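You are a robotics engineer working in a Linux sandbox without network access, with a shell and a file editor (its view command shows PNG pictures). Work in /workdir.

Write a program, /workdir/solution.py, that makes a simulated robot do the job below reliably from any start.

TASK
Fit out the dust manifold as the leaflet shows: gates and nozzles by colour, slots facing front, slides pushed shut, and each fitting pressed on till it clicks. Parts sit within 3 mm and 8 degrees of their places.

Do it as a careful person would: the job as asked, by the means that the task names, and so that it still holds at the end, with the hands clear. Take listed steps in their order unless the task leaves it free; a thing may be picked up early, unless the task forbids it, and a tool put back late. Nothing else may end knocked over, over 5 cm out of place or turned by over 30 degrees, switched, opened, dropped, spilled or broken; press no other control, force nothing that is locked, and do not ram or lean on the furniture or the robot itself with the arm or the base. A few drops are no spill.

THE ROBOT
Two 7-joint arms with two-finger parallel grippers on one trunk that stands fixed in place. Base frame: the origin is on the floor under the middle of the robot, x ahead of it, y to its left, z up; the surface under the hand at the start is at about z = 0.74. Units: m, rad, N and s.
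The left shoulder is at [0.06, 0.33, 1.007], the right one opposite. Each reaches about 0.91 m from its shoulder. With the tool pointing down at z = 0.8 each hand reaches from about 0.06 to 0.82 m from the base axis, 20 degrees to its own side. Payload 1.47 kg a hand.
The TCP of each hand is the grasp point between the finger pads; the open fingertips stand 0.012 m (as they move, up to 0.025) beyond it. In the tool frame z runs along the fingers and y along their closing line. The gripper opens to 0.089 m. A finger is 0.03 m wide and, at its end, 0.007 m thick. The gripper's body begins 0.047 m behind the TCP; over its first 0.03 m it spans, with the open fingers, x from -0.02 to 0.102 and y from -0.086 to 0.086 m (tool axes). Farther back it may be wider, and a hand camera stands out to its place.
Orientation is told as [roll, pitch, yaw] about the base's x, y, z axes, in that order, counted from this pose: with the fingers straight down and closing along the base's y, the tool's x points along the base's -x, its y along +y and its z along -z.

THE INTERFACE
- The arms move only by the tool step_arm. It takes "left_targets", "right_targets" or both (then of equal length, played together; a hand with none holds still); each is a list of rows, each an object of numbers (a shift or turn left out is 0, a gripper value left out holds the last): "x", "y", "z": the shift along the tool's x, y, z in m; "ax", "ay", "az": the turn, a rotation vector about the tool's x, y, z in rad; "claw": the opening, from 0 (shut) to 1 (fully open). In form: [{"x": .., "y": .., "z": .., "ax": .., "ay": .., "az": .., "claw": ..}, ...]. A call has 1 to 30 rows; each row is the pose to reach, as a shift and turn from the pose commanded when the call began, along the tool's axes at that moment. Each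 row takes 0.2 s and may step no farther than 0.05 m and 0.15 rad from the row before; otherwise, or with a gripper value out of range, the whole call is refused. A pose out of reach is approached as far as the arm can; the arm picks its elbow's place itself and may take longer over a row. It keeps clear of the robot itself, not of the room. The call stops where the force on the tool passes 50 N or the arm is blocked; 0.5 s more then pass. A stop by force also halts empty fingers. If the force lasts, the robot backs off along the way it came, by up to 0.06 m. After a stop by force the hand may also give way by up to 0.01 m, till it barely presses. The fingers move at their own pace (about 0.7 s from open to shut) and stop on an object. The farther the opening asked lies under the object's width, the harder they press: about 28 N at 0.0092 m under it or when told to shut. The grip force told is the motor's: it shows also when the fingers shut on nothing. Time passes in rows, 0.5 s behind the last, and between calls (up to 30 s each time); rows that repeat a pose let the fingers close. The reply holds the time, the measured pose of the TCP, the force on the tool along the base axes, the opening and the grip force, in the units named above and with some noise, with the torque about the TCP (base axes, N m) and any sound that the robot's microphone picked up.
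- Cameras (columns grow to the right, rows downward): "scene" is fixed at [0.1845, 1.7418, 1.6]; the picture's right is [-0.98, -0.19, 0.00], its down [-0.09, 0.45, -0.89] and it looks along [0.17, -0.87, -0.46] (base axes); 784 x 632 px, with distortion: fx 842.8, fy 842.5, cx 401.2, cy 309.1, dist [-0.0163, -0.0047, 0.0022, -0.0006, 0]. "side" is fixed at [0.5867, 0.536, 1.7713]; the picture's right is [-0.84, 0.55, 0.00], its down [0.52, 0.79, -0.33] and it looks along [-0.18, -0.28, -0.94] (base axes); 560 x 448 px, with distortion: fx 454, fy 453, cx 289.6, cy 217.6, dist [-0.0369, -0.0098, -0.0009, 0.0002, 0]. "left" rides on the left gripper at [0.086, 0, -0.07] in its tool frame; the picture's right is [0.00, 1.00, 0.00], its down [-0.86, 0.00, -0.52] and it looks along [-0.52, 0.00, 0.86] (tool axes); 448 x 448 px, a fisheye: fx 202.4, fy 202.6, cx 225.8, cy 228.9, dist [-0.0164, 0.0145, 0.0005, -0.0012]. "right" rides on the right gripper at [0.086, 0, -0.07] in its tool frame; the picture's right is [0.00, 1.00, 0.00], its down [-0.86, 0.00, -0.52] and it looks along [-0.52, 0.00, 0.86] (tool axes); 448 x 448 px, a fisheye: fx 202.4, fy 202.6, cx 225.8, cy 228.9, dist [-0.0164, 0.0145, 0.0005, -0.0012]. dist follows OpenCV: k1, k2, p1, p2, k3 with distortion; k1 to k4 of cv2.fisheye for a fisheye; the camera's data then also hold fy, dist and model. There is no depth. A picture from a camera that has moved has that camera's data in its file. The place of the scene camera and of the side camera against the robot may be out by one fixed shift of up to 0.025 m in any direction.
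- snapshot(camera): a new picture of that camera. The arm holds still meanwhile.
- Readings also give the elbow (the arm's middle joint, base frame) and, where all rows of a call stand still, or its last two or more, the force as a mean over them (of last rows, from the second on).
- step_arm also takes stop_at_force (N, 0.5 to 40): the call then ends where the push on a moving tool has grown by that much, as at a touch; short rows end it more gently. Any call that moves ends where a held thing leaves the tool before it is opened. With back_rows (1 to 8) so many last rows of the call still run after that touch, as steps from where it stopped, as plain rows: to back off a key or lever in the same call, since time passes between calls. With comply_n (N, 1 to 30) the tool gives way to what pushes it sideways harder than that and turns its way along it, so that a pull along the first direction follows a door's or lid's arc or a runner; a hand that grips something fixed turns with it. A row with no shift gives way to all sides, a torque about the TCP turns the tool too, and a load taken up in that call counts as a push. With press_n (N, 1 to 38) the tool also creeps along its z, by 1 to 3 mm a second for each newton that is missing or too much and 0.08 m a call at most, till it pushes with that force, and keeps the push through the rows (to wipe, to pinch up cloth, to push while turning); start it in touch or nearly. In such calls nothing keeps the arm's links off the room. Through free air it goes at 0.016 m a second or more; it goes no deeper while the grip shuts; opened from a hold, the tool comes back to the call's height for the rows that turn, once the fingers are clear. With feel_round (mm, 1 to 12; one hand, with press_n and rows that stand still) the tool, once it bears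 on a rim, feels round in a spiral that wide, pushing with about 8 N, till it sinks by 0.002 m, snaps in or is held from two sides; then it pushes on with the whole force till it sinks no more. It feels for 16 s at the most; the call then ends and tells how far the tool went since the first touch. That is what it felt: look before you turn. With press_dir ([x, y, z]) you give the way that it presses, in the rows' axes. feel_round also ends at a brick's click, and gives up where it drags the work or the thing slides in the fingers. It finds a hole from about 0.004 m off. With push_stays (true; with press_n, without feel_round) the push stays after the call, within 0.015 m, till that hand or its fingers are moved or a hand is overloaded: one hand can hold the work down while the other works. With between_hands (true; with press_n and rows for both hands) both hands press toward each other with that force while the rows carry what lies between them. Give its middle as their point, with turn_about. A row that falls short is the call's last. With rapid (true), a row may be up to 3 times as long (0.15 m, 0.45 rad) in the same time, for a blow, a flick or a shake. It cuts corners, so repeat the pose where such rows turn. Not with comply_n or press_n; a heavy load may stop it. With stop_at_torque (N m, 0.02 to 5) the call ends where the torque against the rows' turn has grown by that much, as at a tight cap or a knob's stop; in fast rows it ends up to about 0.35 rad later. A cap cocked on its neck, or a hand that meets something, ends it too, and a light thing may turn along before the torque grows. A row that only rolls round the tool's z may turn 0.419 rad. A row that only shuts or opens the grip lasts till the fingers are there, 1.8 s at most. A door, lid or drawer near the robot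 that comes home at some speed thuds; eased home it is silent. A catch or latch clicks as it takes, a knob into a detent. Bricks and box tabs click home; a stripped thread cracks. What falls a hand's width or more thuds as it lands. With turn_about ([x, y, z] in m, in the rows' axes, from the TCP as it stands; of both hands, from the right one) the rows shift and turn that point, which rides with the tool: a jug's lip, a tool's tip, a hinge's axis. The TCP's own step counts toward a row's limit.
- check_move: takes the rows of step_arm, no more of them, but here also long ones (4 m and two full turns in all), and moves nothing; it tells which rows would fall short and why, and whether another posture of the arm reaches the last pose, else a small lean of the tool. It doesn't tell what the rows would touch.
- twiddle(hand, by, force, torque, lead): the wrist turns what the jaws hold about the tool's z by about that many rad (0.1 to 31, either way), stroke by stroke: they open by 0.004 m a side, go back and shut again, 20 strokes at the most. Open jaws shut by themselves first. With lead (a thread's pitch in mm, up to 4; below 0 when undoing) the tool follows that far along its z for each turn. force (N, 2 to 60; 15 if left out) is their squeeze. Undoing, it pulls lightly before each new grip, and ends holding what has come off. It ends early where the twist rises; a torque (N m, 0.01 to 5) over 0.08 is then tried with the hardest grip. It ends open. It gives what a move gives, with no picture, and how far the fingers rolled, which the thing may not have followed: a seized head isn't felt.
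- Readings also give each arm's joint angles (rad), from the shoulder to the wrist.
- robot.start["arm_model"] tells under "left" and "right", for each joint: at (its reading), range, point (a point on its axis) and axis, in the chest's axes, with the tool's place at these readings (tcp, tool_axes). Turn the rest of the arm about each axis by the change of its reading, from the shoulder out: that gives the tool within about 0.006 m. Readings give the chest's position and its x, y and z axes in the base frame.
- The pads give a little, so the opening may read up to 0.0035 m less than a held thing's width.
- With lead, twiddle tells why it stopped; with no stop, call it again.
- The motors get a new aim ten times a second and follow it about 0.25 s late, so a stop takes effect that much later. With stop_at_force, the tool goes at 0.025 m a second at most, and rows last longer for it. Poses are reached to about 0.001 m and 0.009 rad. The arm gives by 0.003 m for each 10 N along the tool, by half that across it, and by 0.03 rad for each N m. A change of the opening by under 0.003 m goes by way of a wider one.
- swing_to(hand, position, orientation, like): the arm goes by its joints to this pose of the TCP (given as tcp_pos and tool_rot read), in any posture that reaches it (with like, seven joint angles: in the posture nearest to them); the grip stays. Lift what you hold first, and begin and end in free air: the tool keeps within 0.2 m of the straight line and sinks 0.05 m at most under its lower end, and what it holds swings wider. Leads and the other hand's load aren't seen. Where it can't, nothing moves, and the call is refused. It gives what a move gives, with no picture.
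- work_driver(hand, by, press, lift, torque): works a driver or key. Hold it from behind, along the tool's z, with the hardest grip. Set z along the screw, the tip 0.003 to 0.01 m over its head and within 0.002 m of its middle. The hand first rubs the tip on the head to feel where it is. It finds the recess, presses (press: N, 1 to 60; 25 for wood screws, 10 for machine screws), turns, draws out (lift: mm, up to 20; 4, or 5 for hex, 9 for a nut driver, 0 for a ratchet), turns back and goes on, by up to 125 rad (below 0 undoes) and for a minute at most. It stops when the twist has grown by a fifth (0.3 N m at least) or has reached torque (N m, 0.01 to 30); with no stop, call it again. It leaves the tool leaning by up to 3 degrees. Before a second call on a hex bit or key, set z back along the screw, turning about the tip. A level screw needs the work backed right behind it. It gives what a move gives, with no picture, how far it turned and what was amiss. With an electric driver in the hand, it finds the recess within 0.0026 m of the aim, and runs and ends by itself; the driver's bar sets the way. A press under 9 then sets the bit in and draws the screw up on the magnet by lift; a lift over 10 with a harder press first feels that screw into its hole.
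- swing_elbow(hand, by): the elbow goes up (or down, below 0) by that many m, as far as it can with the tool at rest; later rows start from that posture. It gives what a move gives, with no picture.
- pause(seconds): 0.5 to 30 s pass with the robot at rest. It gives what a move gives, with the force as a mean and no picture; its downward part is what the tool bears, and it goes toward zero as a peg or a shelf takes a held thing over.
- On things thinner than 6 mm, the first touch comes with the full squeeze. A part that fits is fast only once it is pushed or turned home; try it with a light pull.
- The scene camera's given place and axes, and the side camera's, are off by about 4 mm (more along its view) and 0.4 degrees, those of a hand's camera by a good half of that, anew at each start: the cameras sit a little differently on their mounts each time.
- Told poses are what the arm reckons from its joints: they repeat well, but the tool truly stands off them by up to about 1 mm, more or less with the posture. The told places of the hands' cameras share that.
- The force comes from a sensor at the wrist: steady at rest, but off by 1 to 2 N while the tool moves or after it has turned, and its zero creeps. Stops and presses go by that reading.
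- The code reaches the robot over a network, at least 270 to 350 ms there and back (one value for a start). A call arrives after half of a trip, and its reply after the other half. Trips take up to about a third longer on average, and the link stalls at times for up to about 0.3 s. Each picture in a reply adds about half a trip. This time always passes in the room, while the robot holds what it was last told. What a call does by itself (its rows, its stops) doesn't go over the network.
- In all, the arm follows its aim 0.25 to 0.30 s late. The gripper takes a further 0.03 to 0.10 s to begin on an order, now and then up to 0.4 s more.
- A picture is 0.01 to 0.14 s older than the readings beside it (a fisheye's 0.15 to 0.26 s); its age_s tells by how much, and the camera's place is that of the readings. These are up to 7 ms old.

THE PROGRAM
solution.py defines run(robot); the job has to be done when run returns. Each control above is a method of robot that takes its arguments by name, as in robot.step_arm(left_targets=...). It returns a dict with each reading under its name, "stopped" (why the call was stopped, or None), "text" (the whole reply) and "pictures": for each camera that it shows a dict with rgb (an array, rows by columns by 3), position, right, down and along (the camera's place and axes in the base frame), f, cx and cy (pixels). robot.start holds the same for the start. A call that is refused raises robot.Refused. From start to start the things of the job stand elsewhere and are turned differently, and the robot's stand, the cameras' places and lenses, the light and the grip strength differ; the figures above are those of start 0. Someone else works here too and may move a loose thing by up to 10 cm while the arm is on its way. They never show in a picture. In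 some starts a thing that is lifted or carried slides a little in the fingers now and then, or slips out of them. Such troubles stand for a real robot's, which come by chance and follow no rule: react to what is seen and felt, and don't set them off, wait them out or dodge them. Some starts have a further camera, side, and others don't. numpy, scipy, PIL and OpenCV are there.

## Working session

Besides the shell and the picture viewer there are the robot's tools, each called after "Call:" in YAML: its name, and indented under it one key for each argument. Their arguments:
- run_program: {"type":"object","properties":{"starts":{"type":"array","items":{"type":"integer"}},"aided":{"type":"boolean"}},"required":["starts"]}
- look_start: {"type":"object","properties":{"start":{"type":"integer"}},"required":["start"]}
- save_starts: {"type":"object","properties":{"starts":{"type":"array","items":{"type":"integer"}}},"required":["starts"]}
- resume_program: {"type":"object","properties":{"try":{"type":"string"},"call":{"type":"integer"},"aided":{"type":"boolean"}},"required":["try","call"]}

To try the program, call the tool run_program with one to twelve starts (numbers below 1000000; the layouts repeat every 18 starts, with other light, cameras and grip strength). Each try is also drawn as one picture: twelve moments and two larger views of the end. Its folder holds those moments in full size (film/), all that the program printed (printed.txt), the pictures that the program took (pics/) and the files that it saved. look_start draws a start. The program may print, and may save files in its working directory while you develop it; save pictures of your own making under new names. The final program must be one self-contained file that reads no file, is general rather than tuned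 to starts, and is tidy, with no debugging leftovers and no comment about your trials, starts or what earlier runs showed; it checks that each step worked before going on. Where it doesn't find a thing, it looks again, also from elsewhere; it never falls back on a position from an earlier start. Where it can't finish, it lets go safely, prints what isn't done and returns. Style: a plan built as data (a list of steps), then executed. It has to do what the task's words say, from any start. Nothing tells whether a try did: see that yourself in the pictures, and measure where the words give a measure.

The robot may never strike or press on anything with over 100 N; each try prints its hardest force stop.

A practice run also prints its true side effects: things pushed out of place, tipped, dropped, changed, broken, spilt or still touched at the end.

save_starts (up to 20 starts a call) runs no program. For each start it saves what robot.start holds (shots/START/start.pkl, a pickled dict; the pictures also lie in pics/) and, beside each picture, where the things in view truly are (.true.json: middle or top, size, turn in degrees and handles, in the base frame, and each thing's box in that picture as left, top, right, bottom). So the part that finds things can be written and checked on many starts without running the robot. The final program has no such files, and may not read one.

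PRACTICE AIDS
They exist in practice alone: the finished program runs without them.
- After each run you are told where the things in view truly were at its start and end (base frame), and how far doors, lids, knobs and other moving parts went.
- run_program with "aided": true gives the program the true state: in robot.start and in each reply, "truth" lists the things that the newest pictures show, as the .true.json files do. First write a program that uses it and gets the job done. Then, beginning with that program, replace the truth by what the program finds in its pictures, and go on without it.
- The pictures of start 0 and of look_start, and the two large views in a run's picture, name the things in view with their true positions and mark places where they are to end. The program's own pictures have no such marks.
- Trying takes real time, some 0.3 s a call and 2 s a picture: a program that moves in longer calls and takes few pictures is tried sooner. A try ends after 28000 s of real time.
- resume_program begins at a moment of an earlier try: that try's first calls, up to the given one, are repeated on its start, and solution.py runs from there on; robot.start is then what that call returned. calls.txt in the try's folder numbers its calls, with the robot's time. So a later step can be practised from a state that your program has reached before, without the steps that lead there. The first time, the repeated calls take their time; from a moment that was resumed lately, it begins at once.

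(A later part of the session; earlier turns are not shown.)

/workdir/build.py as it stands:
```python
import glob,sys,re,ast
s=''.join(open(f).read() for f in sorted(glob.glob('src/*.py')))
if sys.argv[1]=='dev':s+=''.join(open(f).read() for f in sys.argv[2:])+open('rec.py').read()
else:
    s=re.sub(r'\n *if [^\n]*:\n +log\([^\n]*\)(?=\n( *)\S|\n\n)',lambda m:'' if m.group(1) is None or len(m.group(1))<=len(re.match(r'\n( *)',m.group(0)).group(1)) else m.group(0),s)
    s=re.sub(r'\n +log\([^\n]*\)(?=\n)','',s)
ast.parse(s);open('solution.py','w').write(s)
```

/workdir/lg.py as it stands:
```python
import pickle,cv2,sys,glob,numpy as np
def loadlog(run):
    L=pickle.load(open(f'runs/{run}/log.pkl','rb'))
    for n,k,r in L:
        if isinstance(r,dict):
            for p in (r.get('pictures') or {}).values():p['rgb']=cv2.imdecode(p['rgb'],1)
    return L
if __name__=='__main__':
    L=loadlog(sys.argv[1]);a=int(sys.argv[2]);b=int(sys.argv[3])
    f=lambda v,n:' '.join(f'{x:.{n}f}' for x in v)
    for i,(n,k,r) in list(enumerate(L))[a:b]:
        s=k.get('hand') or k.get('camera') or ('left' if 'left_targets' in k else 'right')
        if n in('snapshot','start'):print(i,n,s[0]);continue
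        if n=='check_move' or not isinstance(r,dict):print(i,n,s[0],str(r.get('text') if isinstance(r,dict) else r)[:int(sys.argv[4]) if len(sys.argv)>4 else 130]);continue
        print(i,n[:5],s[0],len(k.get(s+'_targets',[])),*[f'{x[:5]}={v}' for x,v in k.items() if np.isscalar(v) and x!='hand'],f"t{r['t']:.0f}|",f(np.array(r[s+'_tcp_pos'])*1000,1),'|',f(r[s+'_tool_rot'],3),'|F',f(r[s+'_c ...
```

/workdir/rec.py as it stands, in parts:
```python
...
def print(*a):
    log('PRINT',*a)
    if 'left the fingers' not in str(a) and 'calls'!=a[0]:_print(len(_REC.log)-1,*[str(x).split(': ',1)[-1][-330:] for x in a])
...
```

```bash
cd /workdir && cat src/f_arm.py src/h_plan.py; cat rec.py
```

```text
# ---------------------------------------------------------------- arms

OPEN = 0.0889
UPPER_ARM, FOREARM = 0.298, 0.351
CRANK, HAND = 0.076, 0.247   # from the wrist across to the tool's axis, and along that to the TCP
MID_TWIST = 2.9              # twists count from half a turn below this to half a turn above


class Setback(Exception):
    """Something did not go as meant; the step has to be tried anew."""


class Arm:
    def __init__(self, robot, side):
        self.robot, self.side, self.sign = robot, side, 1 if side == "left" else -1
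        start, picture = robot.start, robot.start["pictures"][side]
        self.shoulder = np.add(start["chest position"], start["arm_model"][side]["point"][0])
        self.load = None             # the part held
        self.grip = self.first_grip = np.eye(4)      # its pose in the tool's frame, now and as it was taken
        self.read(start)
        self.aim, self.arrivals = self.T, 1
        camera = pose(picture["position"], Rotation.from_matrix(
            np.transpose([picture["right"], picture["down"], picture["along"]])).as_rotvec())
        self.mount = inv(self.T) @ camera
        self.parking = self.join(np.r_[self.shoulder + (0.24, 0.25 * self.sign, 0.045), 0, 0, 0, 1.2])

    def read(self, reply):
        self.T = tool_pose(reply, self.side)
        self.gap = reply[self.side + "_finger_gap"]
        joints = reply[self.side + "_joint angles"]
        self.swivel = abs(joints[2])     # 0 with the elbow at its highest
        self.contorted = max(self.swivel, abs(joints[4])) > 1.5 or joints[5] < -0.1
        self.stopped = reply["stopped"]
        self.heard = str(reply.get("heard") or "")
        self.clicked = "snap" in self.heard or "click" in self.heard
        if self.load:
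            self.load.T = self.T @ self.grip

    # A tool pose is handled as place, lean and twist. The twist counts from the
    # direction of the arm, so ways between poses never cross the wrist's stop.

    def bearing(self, place, axis):
        return heading((place - HAND * axis - self.shoulder).T)

    def split(self, T):
        place, axis = T[..., :3, 3], T[..., :3, 2]
        lean = unit(np.cross(axis, Z)) * np.arccos(np.clip(-axis[..., 2:], -1, 1))
        yaw = heading(Rotation.from_rotvec(-lean).apply(-T[..., :3, 0]).T)
        twist = MID_TWIST + wrap(self.sign * (yaw - self.bearing(place, axis)) - MID_TWIST)
        return np.concatenate([place, lean, twist[..., None]], -1)

    def join(self, values):
        leaning = pose(values[:3], values[3:6])
        yaw = self.bearing(values[:3], -leaning[:3, 2]) + self.sign * values[6]
        return leaning @ rot(yaw * Z) @ DOWN

    def way(self, start, end, stride=0.04, turn=0.13):
        """Poses that lead from start to end."""
        a, b = self.split(start), self.split(end)
        step = b - a
        yaw = self.sign * step[6] + self.bearing(b[:3], end[:3, 2]) - self.bearing(a[:3], start[:3, 2])
        for n in itertools.count(1 + int(max(norm(step[:3]) / stride, abs(yaw) / turn))):
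            poses = [self.join(a + step * i / n) for i in range(n + 1)]
            if all(norm(between(A, B)[1]) <= turn for A, B in zip(poses, poses[1:])):
                return poses[1:]

    def wrist(self, poses):
        """Where the wrist is at each pose, from the shoulder."""
        axis, out = poses[..., :3, 2], backed(poses, HAND)[..., :3, 3] - self.shoulder
        level = unit(out * (1, 1, 0))
        return out - CRANK * unit(level - axis * (level * axis).sum(-1, keepdims=True))

    def spare(self, poses):
        """How much farther the arm could stretch at each pose."""
        return UPPER_ARM + FOREARM - norm(self.wrist(poses), axis=-1)

    def bend(self, poses):
        """How far the wrist is bent at each pose. Held straight, it may flip over."""
        axis, wrist = poses[..., :3, 2], self.wrist(poses)
        span = norm(wrist, axis=-1)
        dip = np.arccos(np.clip((FOREARM ** 2 + span ** 2 - UPPER_ARM ** 2) / (2 * FOREARM * span), -1, 1)) + 0.223
        return np.arccos(wrist[..., 2] / -span) - dip - np.arctan2((axis * unit(wrist * (1, 1, 0))).sum(-1), -axis[..., 2])

    def strain(self, poses):
        """How awkward each pose is for the arm, coming from where it is; infinite out of reach."""
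        values, spare = self.split(poses), self.spare(poses)
        near = np.maximum(0.30 - norm((backed(poses, HAND)[..., :3, 3] - self.shoulder)[..., :2], axis=-1), 0)
        twist, lean = abs(values[..., 6] - np.pi), norm(values[..., 3:6], axis=-1)
        excess = (0.05 - spare) / 0.03, near / 0.08, (twist - 2.8) / 0.25, (0.35 - self.bend(poses)) / 0.18
        cost = 2 * lean ** 2 + (np.maximum(excess, 0) ** 2).sum(0) + 0.05 * abs(values[..., 6] - self.split(self.aim)[6])
        return np.where((spare < 0.008) | (twist > 3.25) | (lean > 1.1) | (near > 0.15), np.inf, cost)

    def within_reach(self, T):
        """The pose, leaned away from the shoulder as far as that is needed."""
        axis = unit(np.cross(T[:3, 3] - self.shoulder, Z))
        poses = np.array([moved(T, turn=lean * axis) for lean in np.arange(0, 0.8, 0.05)])
        return poses[np.minimum(self.spare(poses), 0.025).argmax()]

    def aloft(self, T, place=None):
        """A pose with the twist of T that is high enough to swing the arm: over a place, else drawn in from T."""
        if place is None:
            place = self.shoulder + 0.4 * unit((T[:3, 3] - self.shoulder) * (1, 1, 0))
        twist = np.clip(self.split(T)[6], 0.4, 4.5)
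        return self.within_reach(self.join(np.r_[place[:2], BENCH + 0.26, 0, 0, 0, twist]))

    def is_at(self, T, slack=1):
        shift, turn = between(T, self.T)
        return norm(shift) < 0.0035 * slack and norm(turn) < 0.035 * slack

    def targets(self, poses, gap=None, winding=False):
        """The rows for some poses; with winding, their turns run on past half a turn."""
        rows, last = [], np.zeros(3)
        for T in poses:
            shift, turn = between(np.eye(4), inv(self.aim) @ T)
            if winding:
                last = turn = min(turn, turn - 2 * np.pi * unit(turn), key=lambda option: norm(option - last))
            rows.append(dict(zip(("x", "y", "z", "ax", "ay", "az"), map(float, (*shift, *turn)))))
            if gap is not None:
                rows[-1]["claw"] = float(min(gap / OPEN, 1))
        return {self.side + "_targets": rows}

    def can_follow(self, stations):
        poses = [self.aim]
        for T in stations:
            poses += self.way(poses[-1], T, 0.2, 0.6)
        return "fall short" not in self.robot.check_move(**self.targets(poses[1:31], winding=True))["text"]

    def send(self, poses, gap=None, along=None, **options):
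        """One call of step_arm. A move by feel ends somewhere on its line along."""
        self.read(self.robot.step_arm(**self.targets(poses, gap), **options))
        self.aim = poses[-1]
        shift, turn = between(self.aim, self.T)
        # Rows count from the commanded pose, which is not told. The arm comes to rest
        # around it, so it is estimated as a running mean over the arrivals in free air.
        if "measured one" in str(self.stopped):
            self.aim, self.arrivals = self.T, 1
        elif along is not None:
            self.aim = moved(self.aim, along * (shift @ along) * bool(self.stopped))
        else:
            self.arrivals = min(self.arrivals + 1, 6) if self.is_at(self.aim) else 1
            self.aim = moved(self.aim, shift / self.arrivals, turn / self.arrivals)
        if self.load and self.gap < self.load.width - 0.005:
            part, self.load = self.load, None
            part.known, part.fell = False, True
            raise Setback(f"the {part.name} left the fingers")

    def go(self, *stations, gap=None, stride=0.04, halts=1):
        poses = [self.aim]
        for T in stations:
            poses += self.way(poses[-1], T, stride) + [T] * halts
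        for i in range(1, len(poses), 30):
            end = poses[i:i + 30][-1]
            self.send(poses[i:i + 30], gap)
            if not self.stopped and not self.is_at(end) and self.is_at(end, 6):
                self.send(self.way(self.aim, end), gap)
            if self.stopped or not self.is_at(end, 1.5):
                raise Setback(f"the {self.side} arm did not get there: {self.stopped or 'it fell short'}")

    def eased(self):
        """The commanded pose, less what it has run on while the tool was held up."""
        lag = between(self.aim, self.T)[0]
        return moved(self.aim, lag * (norm(lag) > 0.0025))

    def feel(self, direction, distance, force, stride=0.002):
        """Goes straight on till a touch; tells whether there was one."""
        start, n = self.eased(), int(np.clip(np.ceil(distance / stride), 1, 30))
        poses = [moved(start, direction * distance * (i + 1) / n) for i in range(n)]
        self.send(poses, along=direction, stop_at_force=force)
        return bool(self.stopped)

    def feel_round(self, direction, force):
        """Feels round for an opening, and pushes into it."""
        self.send([self.aim] * 6, along=direction, press_n=force, feel_round=4,
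                  press_dir=(direction @ self.aim[:3, :3]).tolist())

    def set_gap(self, gap):
        self.send([self.eased()], gap, along=np.zeros(3))

    def swing(self, T):
        """Goes to a pose by the joints, into the posture with the elbow up."""
        angles = Rotation.from_matrix((T @ DOWN)[:3, :3]).as_euler("xyz")
        out = norm((T[:3, 3] - self.shoulder)[:2])
        posture = [-self.sign * self.bearing(T[:3, 3], T[:3, 2]), 4 * (out - 0.5), 0, 2, 0, 1.3, self.split(T)[6] - np.pi]
        self.read(self.robot.swing_to(hand=self.side, position=T[:3, 3].tolist(),
                                      orientation=angles.tolist(), like=list(map(float, posture))))
        self.aim, self.arrivals = (T, 2) if self.is_at(T) else (self.T, 1)

    def raise_elbow(self):
        """Left to itself the elbow drifts sideways, till the shoulder runs into its stop."""
        if 0.5 < self.swivel < 1.5:
            with contextlib.suppress(self.robot.Refused):
                self.read(self.robot.swing_elbow(hand=self.side, by=0.15))

    def boxes(self, gap=0):
        """The boxes that the hand and its load fill, in the tool's frame."""
        boxes = hand_boxes(round(max(self.gap, gap), 3))
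        if not self.load:
            return boxes
        held = apply(self.grip, self.load.shape.cloud)
        return np.concatenate([boxes, [[held.min(0), held.max(0)]]])

    def view(self):
        picture = self.robot.snapshot(camera=self.side)["pictures"][self.side]
        return View(picture, self.T @ self.mount, Body(hand_shape(self.gap), self.T))


# ---------------------------------------------------------------- the plan

Step = collections.namedtuple("Step", "text action arguments")
COLOURS = ("red", "yellow", "blue")
ATTEMPTS = 8


def make_plan():
    """The steps in the leaflet's order."""
    plan = [Step("find the manifold and the parts", Fitter.survey, ())]
    plan += [Step(f"press on the {c} gate, slot to the front", Fitter.press_on, (f"{c} gate",)) for c in COLOURS]
    plan += [Step(f"shut the {c} gate with a slide", Fitter.slide_in, (f"{c} gate's slide",)) for c in COLOURS]
    plan += [Step(f"press on the {c} nozzle", Fitter.press_on, (f"{c} nozzle",)) for c in COLOURS]
    plan += [Step(f"press on the {name}", Fitter.press_on, (name,)) for name in ("end cap", "hose cuff")]
    plan += [Step("look the work over", Fitter.inspect, ([step.arguments[0] for step in plan[1:]],))]
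    return plan + [Step("take the hands clear", Fitter.park, ())]


def carry_out(fitter, step):
    for _ in range(ATTEMPTS):
        try:
            step.action(fitter, *step.arguments)
            return True
        except (Setback, fitter.robot.Refused) as trouble:
            print(f"{step.text}: {trouble}")
            fitter.recover()
    return False


def run(robot):
    fitter, plan = Fitter(robot), make_plan()
    for k, step in enumerate(plan):
        if not carry_out(fitter, step):
            print("Not done: " + "; ".join(later.text for later in plan[k:]))
            with contextlib.suppress(Setback, robot.Refused):
                fitter.park()
            return
    print("The manifold is fitted out.")
import pickle as _pk, time as _tm, traceback as _tb
class _Rec:
    def __init__(s,robot):
        s._r=robot;s.start=robot.start;s.Refused=robot.Refused;s.log=[('start',{},s._pack(robot.start))]
    def _pack(s,r):
        if not isinstance(r,dict):return r
        r=dict(r)
        if r.get('pictures'):r['pictures']={c:dict(p,rgb=cv2.imencode('.png',p['rgb'])[1]) for c,p in r['pictures'].items() if c in('left','right')}
        return r
    def __getattr__(s,n):
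        def f(**k):
            try:r=getattr(s._r,n)(**k)
            except s.Refused as e:
                s.log.append((n,k,('refused',str(e))));raise
            s.log.append((n,k,s._pack(r)));return r
        return f
_run=run
def run(robot):
    global _REC
    _REC=r=_Rec(robot);t=_tm.process_time()
    try:_run(r)
    except Exception:print(_tb.format_exc()[-600:])
    finally:
        _pk.dump(r.log,open('log.pkl','wb'));print('calls',len(r.log),'pics',sum(l[0]=='snapshot' for l in r.log),'cpu %.0f'%(_tm.process_time()-t))
np.set_printoptions(precision=2,suppress=True,linewidth=200)
_LOG=[];_print=print
def log(*a):
    _LOG.append(f'{len(_REC.log)-1} '+' '.join(f'{x:.2f}' if isinstance(x,(float,np.floating)) else '['+' '.join(f'{v:.2f}'.rstrip('0').rstrip('.') if abs(v)<1 else f'{v:.1f}' for v in x)+']' if isinstance(x,np.ndarray) else str(x) for x in a))
    open('dev.txt','a').write(_LOG[-1]+'\n')
def print(*a):
    log('PRINT',*a)
    if 'left the fingers' not in str(a) and 'calls'!=a[0]:_print(len(_REC.log)-1,*[str(x).split(': ',1)[-1][-330:] for x in a])
_STATE={};_view=Arm.view;_init=Worker.__init__
def _i(s,r):
    global _W
    _W=s;_init(s,r)
def _v(a):
    v=_view(a);w=_W.world
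    _STATE[len(_REC.log)-1]=dict(side=a.side,T=a.T,mount=a.mount,gap=a.gap,load=a.load and a.load.name,grip=a.grip,manifold=w.manifold.T,surveyed=w.surveyed,leaflet=w.leaflet.T,parts={n:(p.T,p.known,p.fitted,p.support,p.handled,p.rest and p.rest.T,p.fell) for n,p in w.parts.items()})
    _pk.dump(_STATE,open('state.pkl','wb'));return v
Worker.__init__=_i;Arm.view=_v
```

```bash
cd /workdir && sed -n 1,300p src/g_job.py
```

```text
# ---------------------------------------------------------------- moving and looking

HOVER = 0.075                # how far back from a grasp the hand looks at it
SLACK = 0.012                # how much wider than a part the fingers open round it
BERTH = np.array([[-0.016], [0.016]])    # what is added to the hand's boxes on its way
TWISTS = np.arange(0.2, 6.1, 0.25)
UPWARD = unit(np.array(list(itertools.product((0, 1, -1), (0, 1, -1), (2, 0.6)))))
SURVEY = [(0.55, -0.15), (0.55, 0.4), (0.62, 0.12), (0.66, 0.55), (0.66, -0.3),
          (0.42, 0.62), (0.4, 0.25), (0.4, -0.1), (0.45, -0.42)]


class Worker:
    """Two arms, of which one works while the other is parked."""

    def __init__(self, robot):
        self.robot, self.world = robot, World()
        self.arms = [Arm(robot, "right"), Arm(robot, "left")]
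        self.arm = None

    def rise(self, place=None):
        """Lifts the hand high enough to swing the arm; returns that pose."""
        arm, T = self.arm, self.arm.aloft(self.arm.aim, place)
        try:
            self.travel(arm, T)
        except Setback:
            if arm.T[2, 3] < BENCH + 0.2:
                lifts = [moved(arm.aim, between(arm.aim, T)[0] * (share, share, 1)) @ rot(roll * Z)
                         for roll in (0, 0.5, -0.5, 1.2, -1.2) for share in (0, 0.3)]
                arm.go(next((lift for lift in lifts if arm.can_follow([lift])), T))
        return T

    def park(self):
        arm = self.arm
        if arm and not arm.is_at(arm.parking):
            self.rise()
            arm.swing(arm.parking)
        self.arm = None

    def use(self, arm, goal):
        """Makes an arm the working one, ready to set out for a goal."""
        if arm is not self.arm:
            self.park()
            self.arm = arm
            with contextlib.suppress(self.robot.Refused):
                arm.swing(arm.aloft(goal))
        arm.raise_elbow()

    def can_follow(self, arm, stations):
        if arm.contorted and not arm.load:
            self.park()
        self.use(arm, stations[0])
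        return arm.can_follow(stations)

    def travel(self, arm, goal, gap=None):
        """Takes the hand to a pose, over all that is in the way. A load is carried no higher than it must be."""
        self.use(arm, goal)
        points, boxes = self.world.obstacles([arm.load])[::3], arm.boxes(gap or 0)
        all_known = all(part.known for part in self.world.parts.values())
        floor, stride = 0.025 if arm.load and all_known else 0.075, 0.025 if arm.load else 0.04
        way = [arm.aim, *arm.way(arm.aim, goal, 0.8 * stride, 0.12)]
        for _ in range(2):
            needs = np.array([T[2, 3] + max(floor - headroom(T, boxes), lift_over(points, T, boxes + BERTH),
                                            -1 if arm.load and 0 < k < len(way) - 1 else 0)
                              for k, T in enumerate(way)])
            heights = np.minimum(np.maximum.accumulate(needs), np.maximum.accumulate(needs[::-1])[::-1])
            heights = maximum_filter1d(heights, 3)
            way = [arm.within_reach(moved(T, (z - T[2, 3]) * Z)) for T, z in zip(way, heights)]
        arm.go(way[0], *way, way[-1], goal, goal, gap=gap, stride=stride, halts=0)

    def draw_off(self, part, ways, distance):
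        """Feels the hand away from where a part is or was, by the freest of some ways."""
        arm, points = self.arm, self.world.obstacles([part])

        def crowded(way):
            return 0.01 * norm(way - ways[0]) - sum(
                min(clearance(points, moved(arm.T, share * distance * way), arm.boxes()), 0.012)
                for share in (0.25, 0.5, 0.75, 1))

        if all(arm.feel(way, distance, 7, 0.005) for way in sorted(ways[ways[:, 2] > 0.1], key=crowded)[:3]):
            raise Setback("the hand is caught")

    def take_stand(self, options, gap=OPEN, room=0.015):
        """Takes an empty hand to the easiest of some poses, each given with an arm and a cost."""
        points = self.world.obstacles()
        options = [(arm, T, cost + arm.strain(T) + 0.4 * (arm is not self.arm)) for arm, T, cost in options]
        for arm, T, cost in sorted(options, key=lambda option: option[2]):
            if cost < np.inf and clearance(points, T, hand_boxes(gap)) > room and self.can_follow(arm, [T]):
                self.travel(arm, T, gap)
                return T
        raise Setback("no hand can get there")

    def look_at(self, point, heights, out=0.0, cost=lambda eye: 0, arms=None):
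        """A view of a point on the table from a hand above it, moved out toward its camera's side."""
        point, options = np.r_[point[:2], BENCH], []
        for arm, height, twist, lean in itertools.product(arms or self.arms, heights, TWISTS, (0, 0.2, 0.4, 0.6)):
            turn = lean * unit(np.cross(point - arm.shoulder, Z))
            T = arm.join(np.r_[point, turn, twist]) @ pose((out, 0, -height))
            if headroom(T, hand_boxes(OPEN)) > 0.07:
                options.append((arm, T, cost((T @ arm.mount)[:3, 3])))
        self.take_stand(options)
        return self.arm.view()

    def calibrate(self, views, with_manifold):
        """Finds how each camera sits on its mount, from where it sees the fingers and the manifold."""
        manifold, start = self.world.manifold, self.world.manifold.T
        fingers = {view: Body(hand_shape(OPEN, BLACK, 0), view.hand.T) for _, view in views}
        bare = {view: View(view.picture, view.T, fingers[view]) for _, view in views}
        mounts = [arm.mount for arm in self.arms]

        def arrange(x):
            for arm, mount, (shift, turn) in zip(self.arms, mounts, x[:12].reshape(2, 2, 3)):
                arm.mount = pose(3 * MM * shift, 0.3 * DEG * turn) @ mount
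            manifold.T = moved(start, 3 * MM * x[12:15] * (1, 1, 0), DEG * x[14] * Z)
            for (arm, view), error in zip(views, x[15:].reshape(-1, 3)):
                bare[view].T = view.hand.T @ arm.mount
                view.T = moved(bare[view].T, 0.4 * MM * error)

        sights = [(bare[view], [fingers[view]]) for _, view in views]
        sights += [(view, [manifold]) for _, view in views if with_manifold]
        quality = adjust(sights, 15 + 3 * len(views), arrange, radii=(4, 2, 2) if with_manifold else (12, 8, 5, 3, 2))
        self.world.surveyed = manifold.T
        log("mounts", *[np.r_[between(m, a.mount)[0] * 1e3, between(m, a.mount)[1] / DEG] for a, m in zip(self.arms, mounts)], manifold.place * 1e3, quality)
        if quality < 0.45:
            raise Setback("the hand cameras could not be calibrated")

    def survey(self):
        world, views = self.world, []
        self.park()
        for arm in self.arms[::-1]:
            arm.swing(arm.parking)
        for k, point in enumerate(SURVEY):
            view = self.look_at(point, [0.26], arms=self.arms[k:k + 1])
            views.append((self.arm, view))
            if k > 0:
                self.calibrate(views, with_manifold=False)
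                world.find_manifold([view for _, view in views])
            if world.manifold.found:
                break
        else:
            raise Setback("the manifold is not in sight")
        world.find_leaflet([view for _, view in views])
        for arm in self.arms[::-1]:
            for side in (-X, unit(X + arm.sign * Y)):
                point = apply(world.manifold.T, 0.05 * arm.sign * Y)
                views.append((arm, self.look_at(point, [0.16, 0.2], 0, lambda eye: -10 * (eye - point) @ side, [arm])))
        self.calibrate(views, with_manifold=True)
        world.find_leaflet([view for _, view in views])
        for _, view in views:
            world.observe(view)

    def find(self, part):
        """Looks until it is known where a part lies."""
        kin = [other.place for other in self.world.parts.values() if type(other) is type(part) and other.found]
        likely = part.place if part.found else np.mean([part.goal[:3, 3], *kin], 0)
        points = sorted(SURVEY, key=lambda point: norm(point - likely[:2]) - 1.5 * self.world.unseen(point))
        searches = [(point, [0.24]) for point in points]
        if part.found:
            searches = [(part.place, [0.21]), *searches[:2], (part.place, [0.14, 0.2]), *searches[2:]]
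        for point, heights in searches:
            if not part.known:
                self.world.observe(self.look_at(point, heights))
        if not part.known:
            part.fell, part.misses = True, part.misses + 1
            raise Setback(f"the {part.name} is not in sight")

    def examine(self, part):
        """Looks at a part from all sides until it is known which way round it lies."""
        eyes = []

        def cost(eye):
            gain = sum(part.clarity(apply(inv(part.T @ twin), eye) / MM) * 4 ** (votes - part.votes[0])
                       for twin, votes in zip(part.twins, part.votes))
            return sum(2 * (norm(eye - other) < 0.06) for other in eyes) - gain

        while part.known and not part.sure and len(eyes) < 6:
            view = self.look_at(part.place, [0.095, 0.13, 0.2], 0.085, cost)
            eyes.append(view.eye)
            self.world.observe(view, part)
            log(" votes", part.votes)


# ---------------------------------------------------------------- handling

Handling = collections.namedtuple("Handling", "arm grasp width spin goal")


def crowding(points, T, width):
    """The cost of how near the hand comes to things as it takes or leaves a part."""
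    room = 0.03
    for back, gap in ((0, width + SLACK), (0, width), (0.03, width + SLACK), (HOVER, OPEN)):
        room = min(room, clearance(points, backed(T, back), hand_boxes(gap)) + 1.5 * MM * (gap == width))
        if room < 2 * MM:
            return np.inf
    body_room = clearance(points, T, hand_boxes(width)[8:])
    return 6 * max(1 - room / 0.008, 0) ** 2 + max(1 - room / 0.015, 0) + 3 * max(1 - body_room / 0.02, 0) ** 2


def efforts(arms, grasps, ends):
    """The tool poses (by grasp and end) that hold a part at some poses, and each arm's strain there."""
    tools = np.asarray(ends)[None] @ grasps[0][:, None]
    low = np.array([headroom(T, hand_boxes(width)) < 1.5 * MM for T, width in zip(tools, grasps[1])])
    fit = ~low & (tools[..., 2, 2] < -0.4)
    strain = np.full((len(arms), *fit.shape), np.inf)
    for row, arm in zip(strain, arms if fit.any() else []):
        row[fit] = np.maximum(arm.strain(tools[fit]), arm.strain(backed(tools[fit], HOVER)))
    return tools, strain


class Handler(Worker):
    def choose(self, part, grasps, starts, goals, goal_costs=0.0, arms=None):
        """The easiest way to hold a part at one of its starts and one of its goals, or None."""
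        poses, widths, costs = grasps
        arms, points = arms or self.arms, self.world.obstacles([part])
        tools, strains = zip(efforts(arms, grasps, starts), efforts(arms, grasps, goals))
        strains[1][:] += goal_costs
        costs = costs + np.array([[0.4 * (arm is not self.arm)] for arm in arms])
        least, checked = [strain.min(2) for strain in strains], set()
        for _ in range(8000):
            total = costs + least[0] + least[1]
            a, g = np.unravel_index(total.argmin(), total.shape)
            if total[a, g] == np.inf:
                break
            picks = [strain[a, g].argmin() for strain in strains]
            fresh = [end for end in (0, 1) if (end, g, picks[end]) not in checked]
            for end in fresh:
                checked.add((end, g, picks[end]))
                strains[end][:, g, picks[end]] += crowding(points, tools[end][g, picks[end]], widths[g])
                least[end][:, g] = strains[end][:, g].min(1)
            if fresh:
                continue
            stations = []
            for end in (1,) if arms[a].load else (0, 1):
                T = tools[end][g, picks[end]]
                stations += [backed(T, HOVER), T, backed(T, HOVER)]
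                if not self.can_follow(arms[a], stations):
                    log(" cannot follow", arms[a].side, end, arms[a].split(T))
                    strains[end][a][norm(tools[end] - T, axis=(2, 3)) < 0.3] = np.inf
                    least[end] = strains[end].min(2)
                    break
            else:
                log(" plan", arms[a].side, total[a, g], len(checked), *[arms[a].split(t[g, j])[[3, 4, 6]] for t, j in zip(tools, picks)], poses[g][:3, 3] * 1e3, widths[g] * 1e3)
                return Handling(arms[a], poses[g], widths[g], inv(part.T) @ starts[picks[0]], picks[1])
        return None

    def table_goals(self, part):
        """Poses to let a part go in over the table, those it then settles in, and the cost of going on from there."""
        releases, rests, costs = [], [], []
        for place, lie, flip, twin, yaw in itertools.product(
                self.world.free_places(part), part.lies, part.flips, part.twins, range(0, 360, 30)):
            spot = pose(np.r_[place, 0], yaw * DEG * Z)
            rests.append(spot @ part.lying(lie) @ flip @ twin)
            releases.append([*(spot @ part.lying(lie + tip * (unit(lie) if lie[0] else Y)) @ flip @ twin
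                               for tip in part.tips(lie)), moved(rests[-1], 6 * MM * Z)])
            tilt = np.arccos(np.clip(rests[-1][2, :3] @ part.goal[2, :3], -1, 1)) if not part.rest else 1 - rests[-1][2, 2]
            costs.append(30 + 8 * tilt + 3 * np.cos(norm(between(part.T, rests[-1])[1])))
        points, (_, widths, grasp_costs) = self.world.obstacles([part]), part.grasps
        tools, at_seat = efforts(self.arms, part.grasps, part.release @ part.spins[::2])
        for g, j in np.argwhere(at_seat.min(0) < np.inf):
            at_seat[:, g, j] += crowding(points, tools[g, j], widths[g])
        tools, at_rest = efforts(self.arms, part.grasps, rests)
        onward = (at_rest + (at_seat.min(2) + grasp_costs)[..., None]).min(0)
        for (_, j), g in np.ndenumerate(onward.argsort(0)[:4]):
            if onward[g, j] < costs[j]:
                costs[j] = min(costs[j], onward[g, j] + crowding(points, tools[g, j], widths[g]))
        ways = [(T, rest, cost + 3 * (k > 0)) for poses, rest, cost in zip(releases, rests, costs) for k, T in enumerate(poses)]
        return [np.array(column) for column in zip(*ways)]

    def fetch(self, part):
        """Takes a part so that it can be fitted; returns the spin in which it is to go on its seat."""
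        for _ in range(6):
            self.find(part)
            self.examine(part)
            if not part.known:
                continue
            direct = self.choose(part, part.grasps, part.T @ part.spins, part.release @ part.spins)
            if direct:
                if self.pick(part, direct):
                    return part.spins[direct.goal]
            elif not any(self.lay_anew(other) for other in self.world.neighbours(part)):
                self.drag(part)
        raise Setback(f"the {part.name} could not be taken")

    def lay_anew(self, part):
        """Moves a part to a free place and a better lie; tells whether a hand could go for it."""
        releases, rests, costs = self.table_goals(part)
        handling = self.choose(part, part.grasps, part.T @ part.spins, releases, costs)
        if handling and self.pick(part, handling):
            self.put_down(releases[handling.goal], rests[handling.goal])
        return bool(handling)

    def drag(self, part):
        """Draws a part that no hand can take into the open, with the fingertips on top of it."""
        points, things = apply(part.T, part.shape.cloud), cKDTree(self.world.obstacles([part]))
        top = np.r_[part.place[:2], points[norm((points - part.place)[:, :2], axis=1) < 0.025, 2].max()]
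        ways = [rot(k * 30 * DEG * Z)[:3, 0] for k in range(12)]
        way = max(ways, key=lambda way: things.query(part.place + np.outer((0.02, 0.04, 0.06), way))[0].sum())
        part.known = False
        part.touch()
        self.take_stand([(arm, backed(arm.join(np.r_[top + 0.02 * Z, lean * np.cross(Z, way), twist]), 0.024), 0)
                         for arm in self.arms for twist in TWISTS for lean in (0, 0.25, 0.5)], 0.02, 0.004)
```

```bash
cd /workdir && sed -n 301,570p src/g_job.py; ls runs/014_start54/film runs/014_start54/pics | tail -30
```

```text
        self.arm.feel(-Z, 0.04, 4)
        self.arm.feel(way, 0.06, 10, 0.004)
        self.draw_off(part, UPWARD, 0.04)

    def pick(self, part, handling):
        """Takes a part and lifts it, unless it turns out not to lie as planned."""
        arm, grasp, width, spin, _ = handling
        planned = part.T @ spin
        self.travel(arm, backed(planned @ grasp, HOVER), OPEN)
        self.world.observe(arm.view(), part)
        T = part.T @ spin
        if len(part.spins) > 1:
            T = T @ rot(between(T, planned)[1] @ T[:3, 2] * Z)
        shift, turn = between(planned, T)
        if not part.known or norm(shift) > 0.006 or norm(turn) > 0.15 or not self.take_hold(part, T, grasp, width):
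            return False
        leaning = part.support == ASKEW
        part.touch()
        if leaning:
            self.draw_off(part, UPWARD, 0.04)
        else:
            arm.go(moved(arm.aim, 0.03 * Z), stride=0.01)
        return True

    def take_hold(self, part, T, grasp, width):
        """Goes in from the hover and grips a part that has the pose T; backs off where it is not as thought."""
        arm, tool = self.arm, T @ grasp
        arm.go(backed(tool, 0.045), gap=width + SLACK, stride=0.015)
        arm.feel(tool[:3, 2], 0.045, 7, 0.005)
        score, seen, _ = self.world.judge([arm.view()], part, T, ON_TABLE / 5, part.support, (5, 3, 2))
        log(" at grasp", part.name, score, between(T, seen)[0] * 1e3, between(T, seen)[1][2] / DEG, arm.stopped)
        if not arm.is_at(tool, 1.2) or part.echoes < 2 and (score < 0.4 or norm(between(T, seen)[0]) > 0.005):
            arm.go(backed(arm.aim, 0.05), stride=0.02)
            part.known = False
            return False
        arm.set_gap(0)
        part.width = width
        if abs(arm.gap - width) > part.leeway:
            log("gap", arm.gap * 1e3)
            self.let_go(part)
            part.known, part.votes[:], part.echoes = False, 0, 0
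            return False
        # The pads centre the part and square it; it keeps its place and its turn between them.
        shift, turn = between(inv(grasp), inv(arm.T) @ T)
        arm.grip = arm.first_grip = moved(inv(grasp), shift * (1, 0, 1), turn * Y)
        arm.load = part
        return True

    def let_go(self, part):
        arm = self.arm
        arm.load = None
        arm.set_gap(max(part.width, arm.gap) + SLACK)
        self.draw_off(part, unit(grid(np.array([0, 0.3, -0.3, 0.7, -0.7]), 0, -1)) @ arm.aim[:3, :3].T, HOVER)

    def sight_load(self, view, doubt=0.11):
        """Measures how the part sits in the fingers. That it has slid has to fit better by doubt."""
        arm, part, judge = self.arm, self.arm.load, self.world.judge
        taken, axis = arm.T @ arm.first_grip, arm.T[:3, 1]
        score, T, _ = judge([view], part, taken, play((0.6, 0.2, 0.3), (0.3, 0.4, 0.3), arm.T), radii=(3, 2))
        slips = np.array([np.r_[-4 * MM * Z, 0 * Z], 0.15 * np.r_[np.cross(axis, taken[:3, 3] - apply(arm.T, 0.015 * Z)), axis]])
        freedom = np.r_[slips, play((0.4, 0.2, 0), (0, 0, 0), arm.T)[:2]]
        starts = [moved(taken, *(x @ slips).reshape(2, 3)) for x in np.array(
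            [(0, 0), (1.5, 0), (-1, 0), (0.5, 1.2), (0.5, -1.2), (0, 2.4), (0, -2.4), (0, 4), (0, -4)])]
        better, slid, _ = max((judge([view], part, start, freedom, radii=(6, 3, 2)) for start in starts), key=lambda fit: fit[0])
        log(" held", *(x for s, U in ((score, T), (better, slid)) for x in (s, *(v * k for v, k in zip(between(arm.first_grip, inv(arm.T) @ U), (1e3, 1 / DEG))))))
        part.T = slid if better > score + doubt else T
        arm.grip = inv(arm.T) @ part.T
        return max(score, better)

    def put_down(self, release, rest):
        """Sets the held part on the table."""
        arm, part = self.arm, self.arm.load
        self.travel(arm, moved(release, 0.06 * Z) @ inv(arm.grip))
        arm.feel(-Z, 0.066, 4, 0.004)
        part.T, part.known = rest, False
        self.let_go(part)

    def recover(self):
        """After a setback: sets down what the hand holds, and parks it."""
        arm = self.arm
        for last_resort in (False, True):
            with contextlib.suppress(Setback, self.robot.Refused):
                if part := arm and arm.load:
                    place = self.world.free_places(part)[0]
                    if last_resort or arm.contorted:
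                        arm.swing(self.rise(place))
                    releases, rests, costs = self.table_goals(part)
                    grasps = inv(arm.grip)[None], [part.width], np.zeros(1)
                    handling = not last_resort and self.choose(part, grasps, [arm.parking @ arm.grip], releases, costs, [arm])
                    lowered = moved(part.T, np.r_[place - part.place[:2], BENCH - apply(part.T, part.shape.cloud)[:, 2].min()])
                    if arm.load:
                        self.put_down(*((releases[handling.goal], rests[handling.goal]) if handling else [lowered] * 2))
                self.park()


# ---------------------------------------------------------------- fitting

CATCH = 7.5 * MM             # a fitting meets its catch within this of its seat
GIVE = 0.9 * MM              # how far the arm gives for each newton
TOLERANCE = 3 * MM


class Fitter(Handler):
    def line_up(self, part, spin, doubt=0.11):
        """Brings the held part before its seat, measures both, and returns the tool's pose at the seat."""
        arm, world = self.arm, self.world
        stand = moved(part.goal @ spin, world.manifold.T[:3, :3] @ part.standoff) @ inv(arm.grip)
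        self.travel(arm, stand if arm.spare(stand) > 0.008 else arm.within_reach(stand))
        view = arm.view()
        world.sight_manifold(view)
        score = self.sight_load(view, doubt)
        release = part.release @ spin @ inv(arm.grip)
        if (score < 0.45 or norm(between(arm.first_grip, arm.grip)[1]) > part.sway
                or clearance(world.obstacles([part]), release, hand_boxes(part.width)) < 0.3 * MM):
            raise Setback(f"the {part.name} has slid too far in the fingers")
        return part.goal @ spin @ inv(arm.grip)

    def approach(self, entry):
        """From where the part was measured to just before its seat: across, then down."""
        arm = self.arm
        arm.go(moved(entry, max(arm.aim[2, 3] - entry[2, 3], 0) * Z), entry, stride=0.02)

    def press_on(self, name):
        part = self.world.parts[name]
        if not part.fitted:
            spin = self.fetch(part)
            if not any(self.press_home(part, self.line_up(part, spin, doubt)) for doubt in (0.11, 0.03, 0.25)):
                raise Setback(f"the {name} did not click")
            part.T, part.fitted = part.goal, True
            self.let_go(part)
        self.check_seat(part, self.glance())

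    def press_home(self, part, tool):
        """Presses the held part on till it clicks; where it does not, draws it off again."""
        arm, way, run_up = self.arm, part.goal[:3, :3] @ part.way, part.depth + 0.008

        def left():
            return between(arm.T, tool)[0] @ way

        self.approach(moved(tool, -run_up * way))
        arm.feel(way, run_up, 7)
        log(" left", between(arm.T, tool)[0] * 1e3, arm.heard)
        if left() > CATCH and not arm.clicked:
            arm.feel_round(way, 12)
            log(" round", between(arm.T, tool)[0] * 1e3, arm.heard, str(arm.stopped)[30:60])
        for force in (13, 19, 25):
            if not arm.clicked and (left() < CATCH or not arm.stopped):
                arm.feel(way, max(left(), 0) + 0.003 + force * GIVE, force, 0.0012)
                log(" press", force, left() * 1e3, arm.heard)
        if arm.clicked:
            return True
        home = left() < 2.5 * MM
        if home and arm.feel(-way, 0.009, 6, 0.001) and left() < 3.5 * MM:
            return True          # no click was heard, but it withstands a light pull
        for extra in (0, 0.005, 0.015):
            if left() < run_up - 0.003:
                arm.feel(-way, run_up - left() + extra, 25)
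        if home and len(part.twins) > 1:
            arm.grip, part.votes[:] = arm.grip @ part.flips[-1 if part.fell else 0], 0
            raise Setback(f"the {part.name} went on without a click: it may be the wrong way round")
        return False

    def slide_in(self, name):
        part = self.world.parts[name]
        if not part.fitted:
            tool = self.line_up(part, self.fetch(part))
            tries = (0, 0.4), (0, 1.5), (0, -0.8), (0, 2.7), (1.2, 0.8), (-1.2, 0.8), (0, -2)
            if not any(self.enter_slot(part, moved(tool, (0, y * MM, z * MM))) for y, z in tries):
                raise Setback(f"the {name} did not go into its slot")
            part.T, part.fitted = part.goal @ pose(between(part.goal, part.T)[0] @ part.goal[:3, 0] * X), True
            self.let_go(part)
        self.push_shut(part)
        self.check_seat(part, self.glance())

    def enter_slot(self, part, tool):
        """Feeds the held slide into its slot; where it does not go in, draws it back."""
        arm, way, run_up = self.arm, part.goal[:3, 0], part.depth + 0.006

        def left():
            return between(arm.T, tool)[0] @ way

        self.approach(moved(tool, -run_up * way))
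        arm.feel(way, 0.013, 3.5, 0.001)
        log(" enter", between(arm.T, tool)[0] * 1e3, between(arm.T, tool)[1] / DEG, bool(arm.stopped))
        for _ in range(2):
            if part.short + 0.003 < left() < part.depth - 0.004:
                arm.feel(way, left() - part.short, 6)
        if left() < part.short + 0.008:
            return True
        arm.feel(-way, run_up - left(), 15, 0.005)
        return False

    def push_shut(self, part):
        """Pushes a slide's tab against its gate with the fingertips."""
        gap, way = 0.016, part.goal[:3, 0]
        run_up = between(part.T, part.goal)[0] @ way + 0.014
        tab, corner = pose((-29.5 * MM - run_up, 0, -6 * MM)), pose(np.array([15.5, 0, -fingertip(gap)]) * MM)
        poses = [part.goal @ tab @ rot(-lean * Y) @ DOWN @ corner for lean in np.arange(0.1, 0.8, 0.1)]
        self.take_stand([(arm, T, arm.strain(backed(moved(T, run_up * way), 0.05)))
                         for arm in self.arms for T in poses], gap, 0.005)
        arm = self.arm
        shut = moved(arm.aim, run_up * way)

        def left():
            return between(arm.T, shut)[0] @ way

        for force in (6, 8, 11):
            if left() > 0.8 * MM:
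                arm.feel(way, left() + (force - 1) * GIVE, force, 0.0015)
        log(" pushed", left() * 1e3)
        ajar = max(left(), 0)
        part.T = moved(part.goal, -ajar * way)
        arm.feel(-way, 0.008, 15, 0.004)
        arm.go(backed(arm.aim, 0.05), gap=OPEN)
        if ajar > TOLERANCE:
            raise Setback(f"the {part.name} did not shut")

    def glance(self):
        """A view from where the working hand is, with the fingers out of the way."""
        if self.arm:
            self.arm.set_gap(OPEN)
            return self.arm.view()

    def sight_fitted(self, view, part):
        """The pose in which a view shows a part at its seat or short of it, or None."""
        world, freedom = self.world, play(0.5 + 2.5 * abs(part.way), (0.2, 0.2, 3), part.goal)
        fits = [world.judge([view], part, part.goal @ pose(-short * part.way), freedom)
                for short in np.arange(0, part.short + CATCH, 0.006)]
        score, T, _ = max(fits, key=lambda fit: fit.score + 0.1 * (fit is fits[0]))
        log("SEATED", part.name, score, between(part.goal, T)[0] * 1e3, between(part.goal, T)[1] / DEG)
        return T if score > 0.6 else None

    def check_seat(self, part, view):
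        """Measures a fitted part, from elsewhere too if need be; returns the view that shows it on its seat."""
        world, eyes, point = self.world, [], part.goal[:3, 3] - 0.04 * X

        def cost(eye):
            return sum(2 * (norm(eye - other) < 0.08) for other in eyes) + 10 * (eye - point)[0]

        for _ in range(3):
            view = view or self.look_at(point, [0.2, 0.24], 0.03, cost)
            world.sight_manifold(view)
            T = self.sight_fitted(view, part)
            if T is not None and norm(between(part.goal, T)[0]) < TOLERANCE:
                part.T = moved(part.goal, turn=between(part.goal, T)[1] * Z * isinstance(part, Gate))
                part.known = part.fitted = True
                return view
            eyes, view = [*eyes, view.eye], None
        part.known = part.fitted = T is not None
        part.T = T if part.fitted else part.T
        raise Setback(f"the {part.name} is not on its seat")

    def inspect(self, names):
        """Looks the whole over, and fits anew what has come off or open."""
        view = None
        for part in map(self.world.parts.get, names):
            try:
                view = self.check_seat(part, view)
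            except Setback:
                (self.slide_in if isinstance(part, Slide) else self.press_on)(part.name)
                view = None

293_left.json
293_left.png
301_left.json
301_left.png
305_left.json
305_left.png
308_left.json
308_left.png
312_left.json
312_left.png
320_left.json
320_left.png
326_left.json
326_left.png
329_left.json
329_left.png
334_left.json
334_left.png
341_left.json
341_left.png
347_left.json
347_left.png
350_left.json
350_left.png
354_left.json
354_left.png
362_left.json
362_left.png
365_left.json
365_left.png
```

```bash
cd /workdir && tail -22 runs/014_start54/dev.txt; python lg.py 014_start54 307 314; ls runs/014_start54/film; python - <<'E'
import cv2,numpy as np,glob
f=sorted(glob.glob('runs/014_start54/pics/*_left.png')+glob.glob('runs/014_start54/pics/*_right.png'))[-4:]
print(f)
cv2.imwrite('v/a.png',np.vstack([np.hstack([cv2.resize(cv2.imread(x),None,fx=1.5,fy=1.5,interpolation=cv2.INTER_CUBIC) for x in f[i:i+2]]) for i in (0,2)]))
E
```

```text
318  manifold off [0.74 -1.1 -0.1]
318 SEATED yellow gate 0.73 [0.07 0.09 -0.06] [-0 -0.02 0.38]
318  manifold off [0.74 -1.1 -0.1]
318 SEATED blue gate 0.65 [0.04 0.16 -0.6] [-0 -0.02 -1.4]
318  manifold off [0.75 -1.1 -0.12]
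318 SEATED red gate's slide 0.75 [-0.65 -0.03 -0.17] [0.01 -0.02 0.73]
318  manifold off [0.78 -1.1 -0.13]
318 SEATED yellow gate's slide 0.67 [-0.86 -0.07 -0.15] [0.01 -0.02 -0.55]
318  manifold off [0.78 -1.1 -0.13]
318 SEATED blue gate's slide 0.85 [-1.4 0.06 -0.16] [-0 -0.01 0.52]
318  manifold off [0.77 -1.1 -0.12]
318 SEATED red nozzle 0.91 [0.09 -0.06 1.7] [-0.02 0.03 0.1]
318  manifold off [0.77 -1.1 -0.12]
318 SEATED yellow nozzle 0.88 [0.04 0.08 1.2] [0.01 -0 -0.05]
318  manifold off [0.77 -1.1 -0.12]
318 SEATED blue nozzle 0.97 [0.11 0.03 1.1] [-0.01 0.02 0.23]
318  manifold off [0.78 -1.1 -0.12]
318 SEATED end cap 0.97 [0.2 0.08 0.19] [-0 0.18 0]
318  manifold off [0.78 -1.1 -0.12]
318 SEATED hose cuff 0.92 [0.14 0.61 0.1] [0.01 0.08 -0]
320 PRINT The manifold is fitted out.
320 PRINT calls 321 pics 64 cpu 117
307 step_ l 10 t715| 589.2 2.7 803.9 | 0.000 0.002 1.567 |F 0 -0 -1 |g53.6 |q 0.4 0.7 0.2 1.5 -0.2 0.9 -0.9  
308 snapshot l
309 step_ l 4 t718| 589.6 12.5 792.6 | -0.003 -0.010 1.567 |F -0 -0 -1 |g53.6 |q 0.4 0.7 0.2 1.6 -0.2 0.9 -0.9  
310 step_ l 15 stop_=7 t722| 589.7 41.5 793.8 | -0.003 -0.007 1.566 |F 1 -2 -0 |g53.6 |q 0.3 0.7 0.2 1.6 -0.2 0.9 -1.0  
311 step_ l 14 stop_=13 t725| 589.9 42.9 794.1 | -0.003 -0.003 1.566 |F -1 -1 0 |g53.2 |q 0.3 0.7 0.2 1.6 -0.2 0.9 -1.0 snap stopped in row 10 (left hand):
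312 step_ l 1 t727| 589.9 42.5 792.9 | 0.000 -0.010 1.565 |F -0 -0 -0 |g66.3 |q 0.3 0.7 0.2 1.6 -0.2 0.9 -1.0  
313 step_ l 15 stop_=7 t731| 589.3 42.5 867.8 | 0.000 -0.010 1.565 |F 0 0 0 |g66.3 |q 0.3 0.6 0.3 1.6 -0.2 1.0 -1.0  
00_0s.png
01_23s.png
02_52s.png
03_116s.png
04_146s.png
05_182s.png
06_226s.png
07_286s.png
08_360s.png
09_498s.png
10_617s.png
11_752s.png
['runs/014_start54/pics/350_left.png', 'runs/014_start54/pics/354_left.png', 'runs/014_start54/pics/362_left.png', 'runs/014_start54/pics/365_left.png']
```

View /workdir/v/a.png

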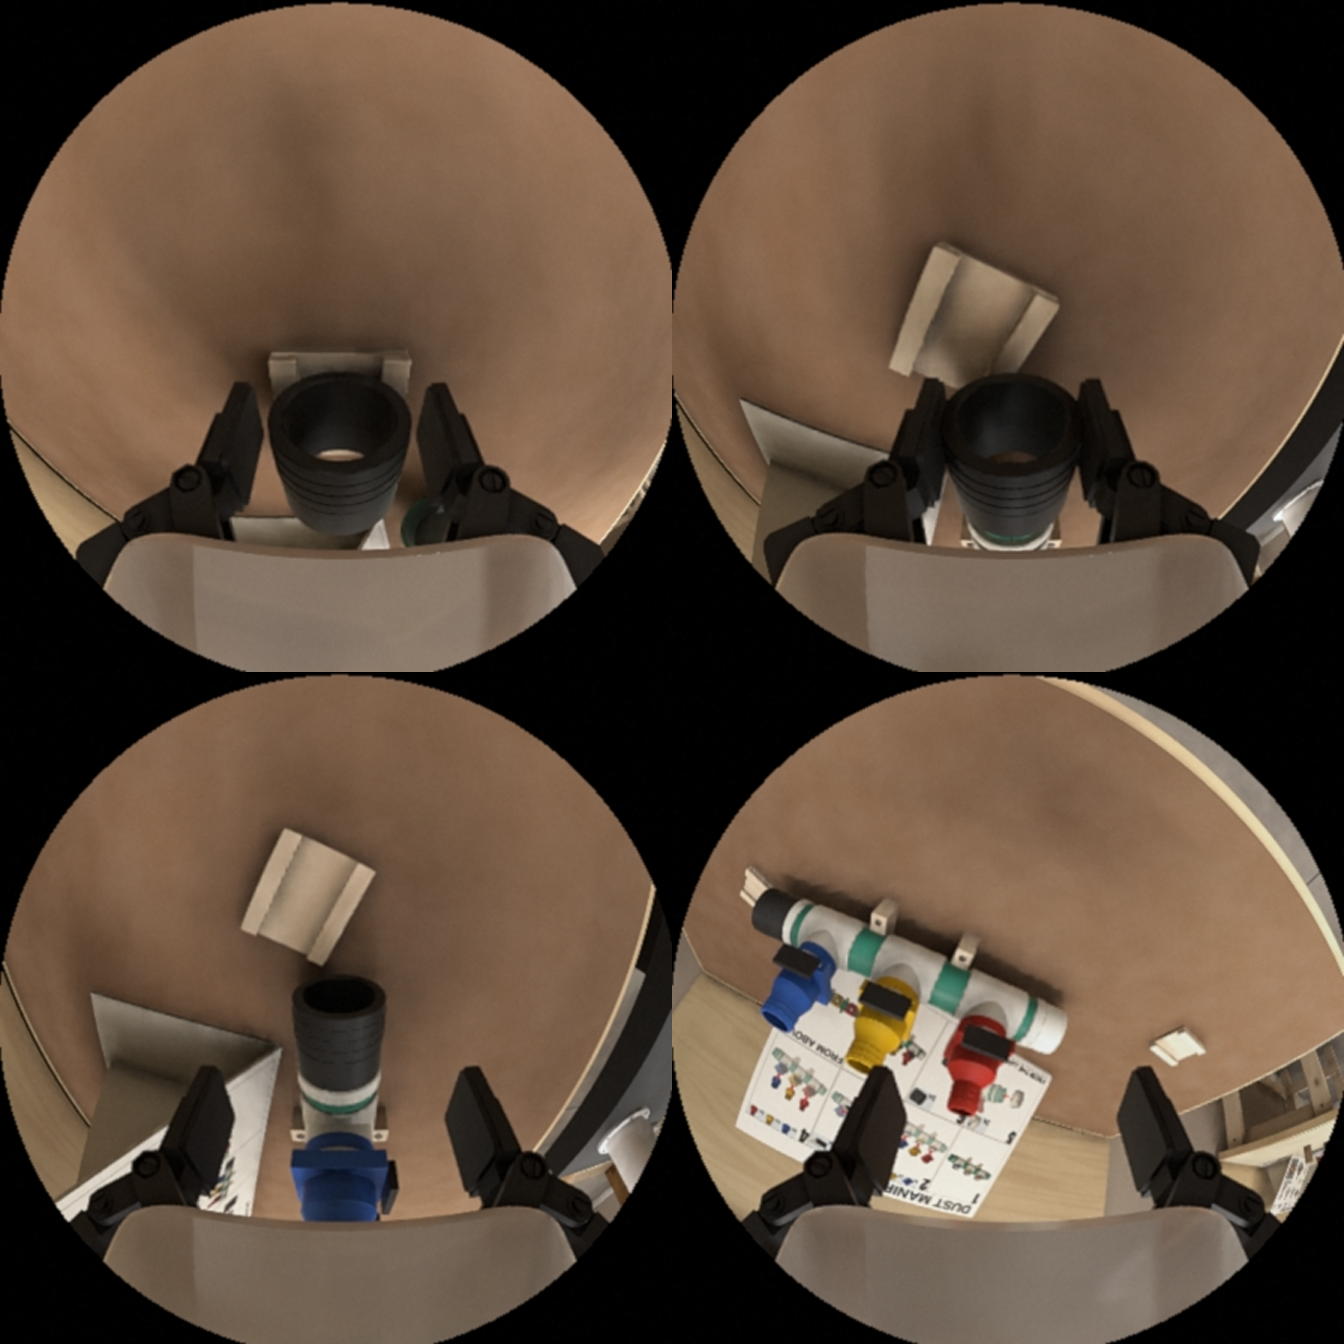

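```bash
cd /workdir && python build.py final && wc solution.py && grep -n "log(" solution.py; awk 'length>120{print FILENAME": "FNR": "length}' solution.py; python -m pyflakes solution.py 2>&1 | head; python -m pycodestyle --max-line-length=120 solution.py 2>&1 | head -30; grep -n "print(" solution.py
```

```text
 1838 11292 90240 solution.py
258:TINTS[:VAGUE] = np.log(np.array([
316:        seen = np.log(cv2.GaussianBlur(self.rgb, (0, 0), 0.7) + 2) @ FEATURES
640:            value = np.log(cv2.remap(view.rgb.sum(2), pixels.astype(np.float32), None, cv2.INTER_LINEAR) + 6)
solution.py: 829: 123
solution.py: 965: 124
solution.py: 1127: 123
solution.py: 1135: 121
solution.py: 1228: 122
solution.py: 1501: 123
solution.py: 1512: 128
solution.py: 1605: 129
solution.py: 1609: 129
solution.py: 1633: 126
solution.py: 1634: 127
python3.13: No module named pyflakes
python3.13: No module named pycodestyle
1825:            print(f"{step.text}: {trouble}")
1834:            print("Not done: " + "; ".join(later.text for later in plan[k:]))
1838:    print("The manifold is fitted out.")
```

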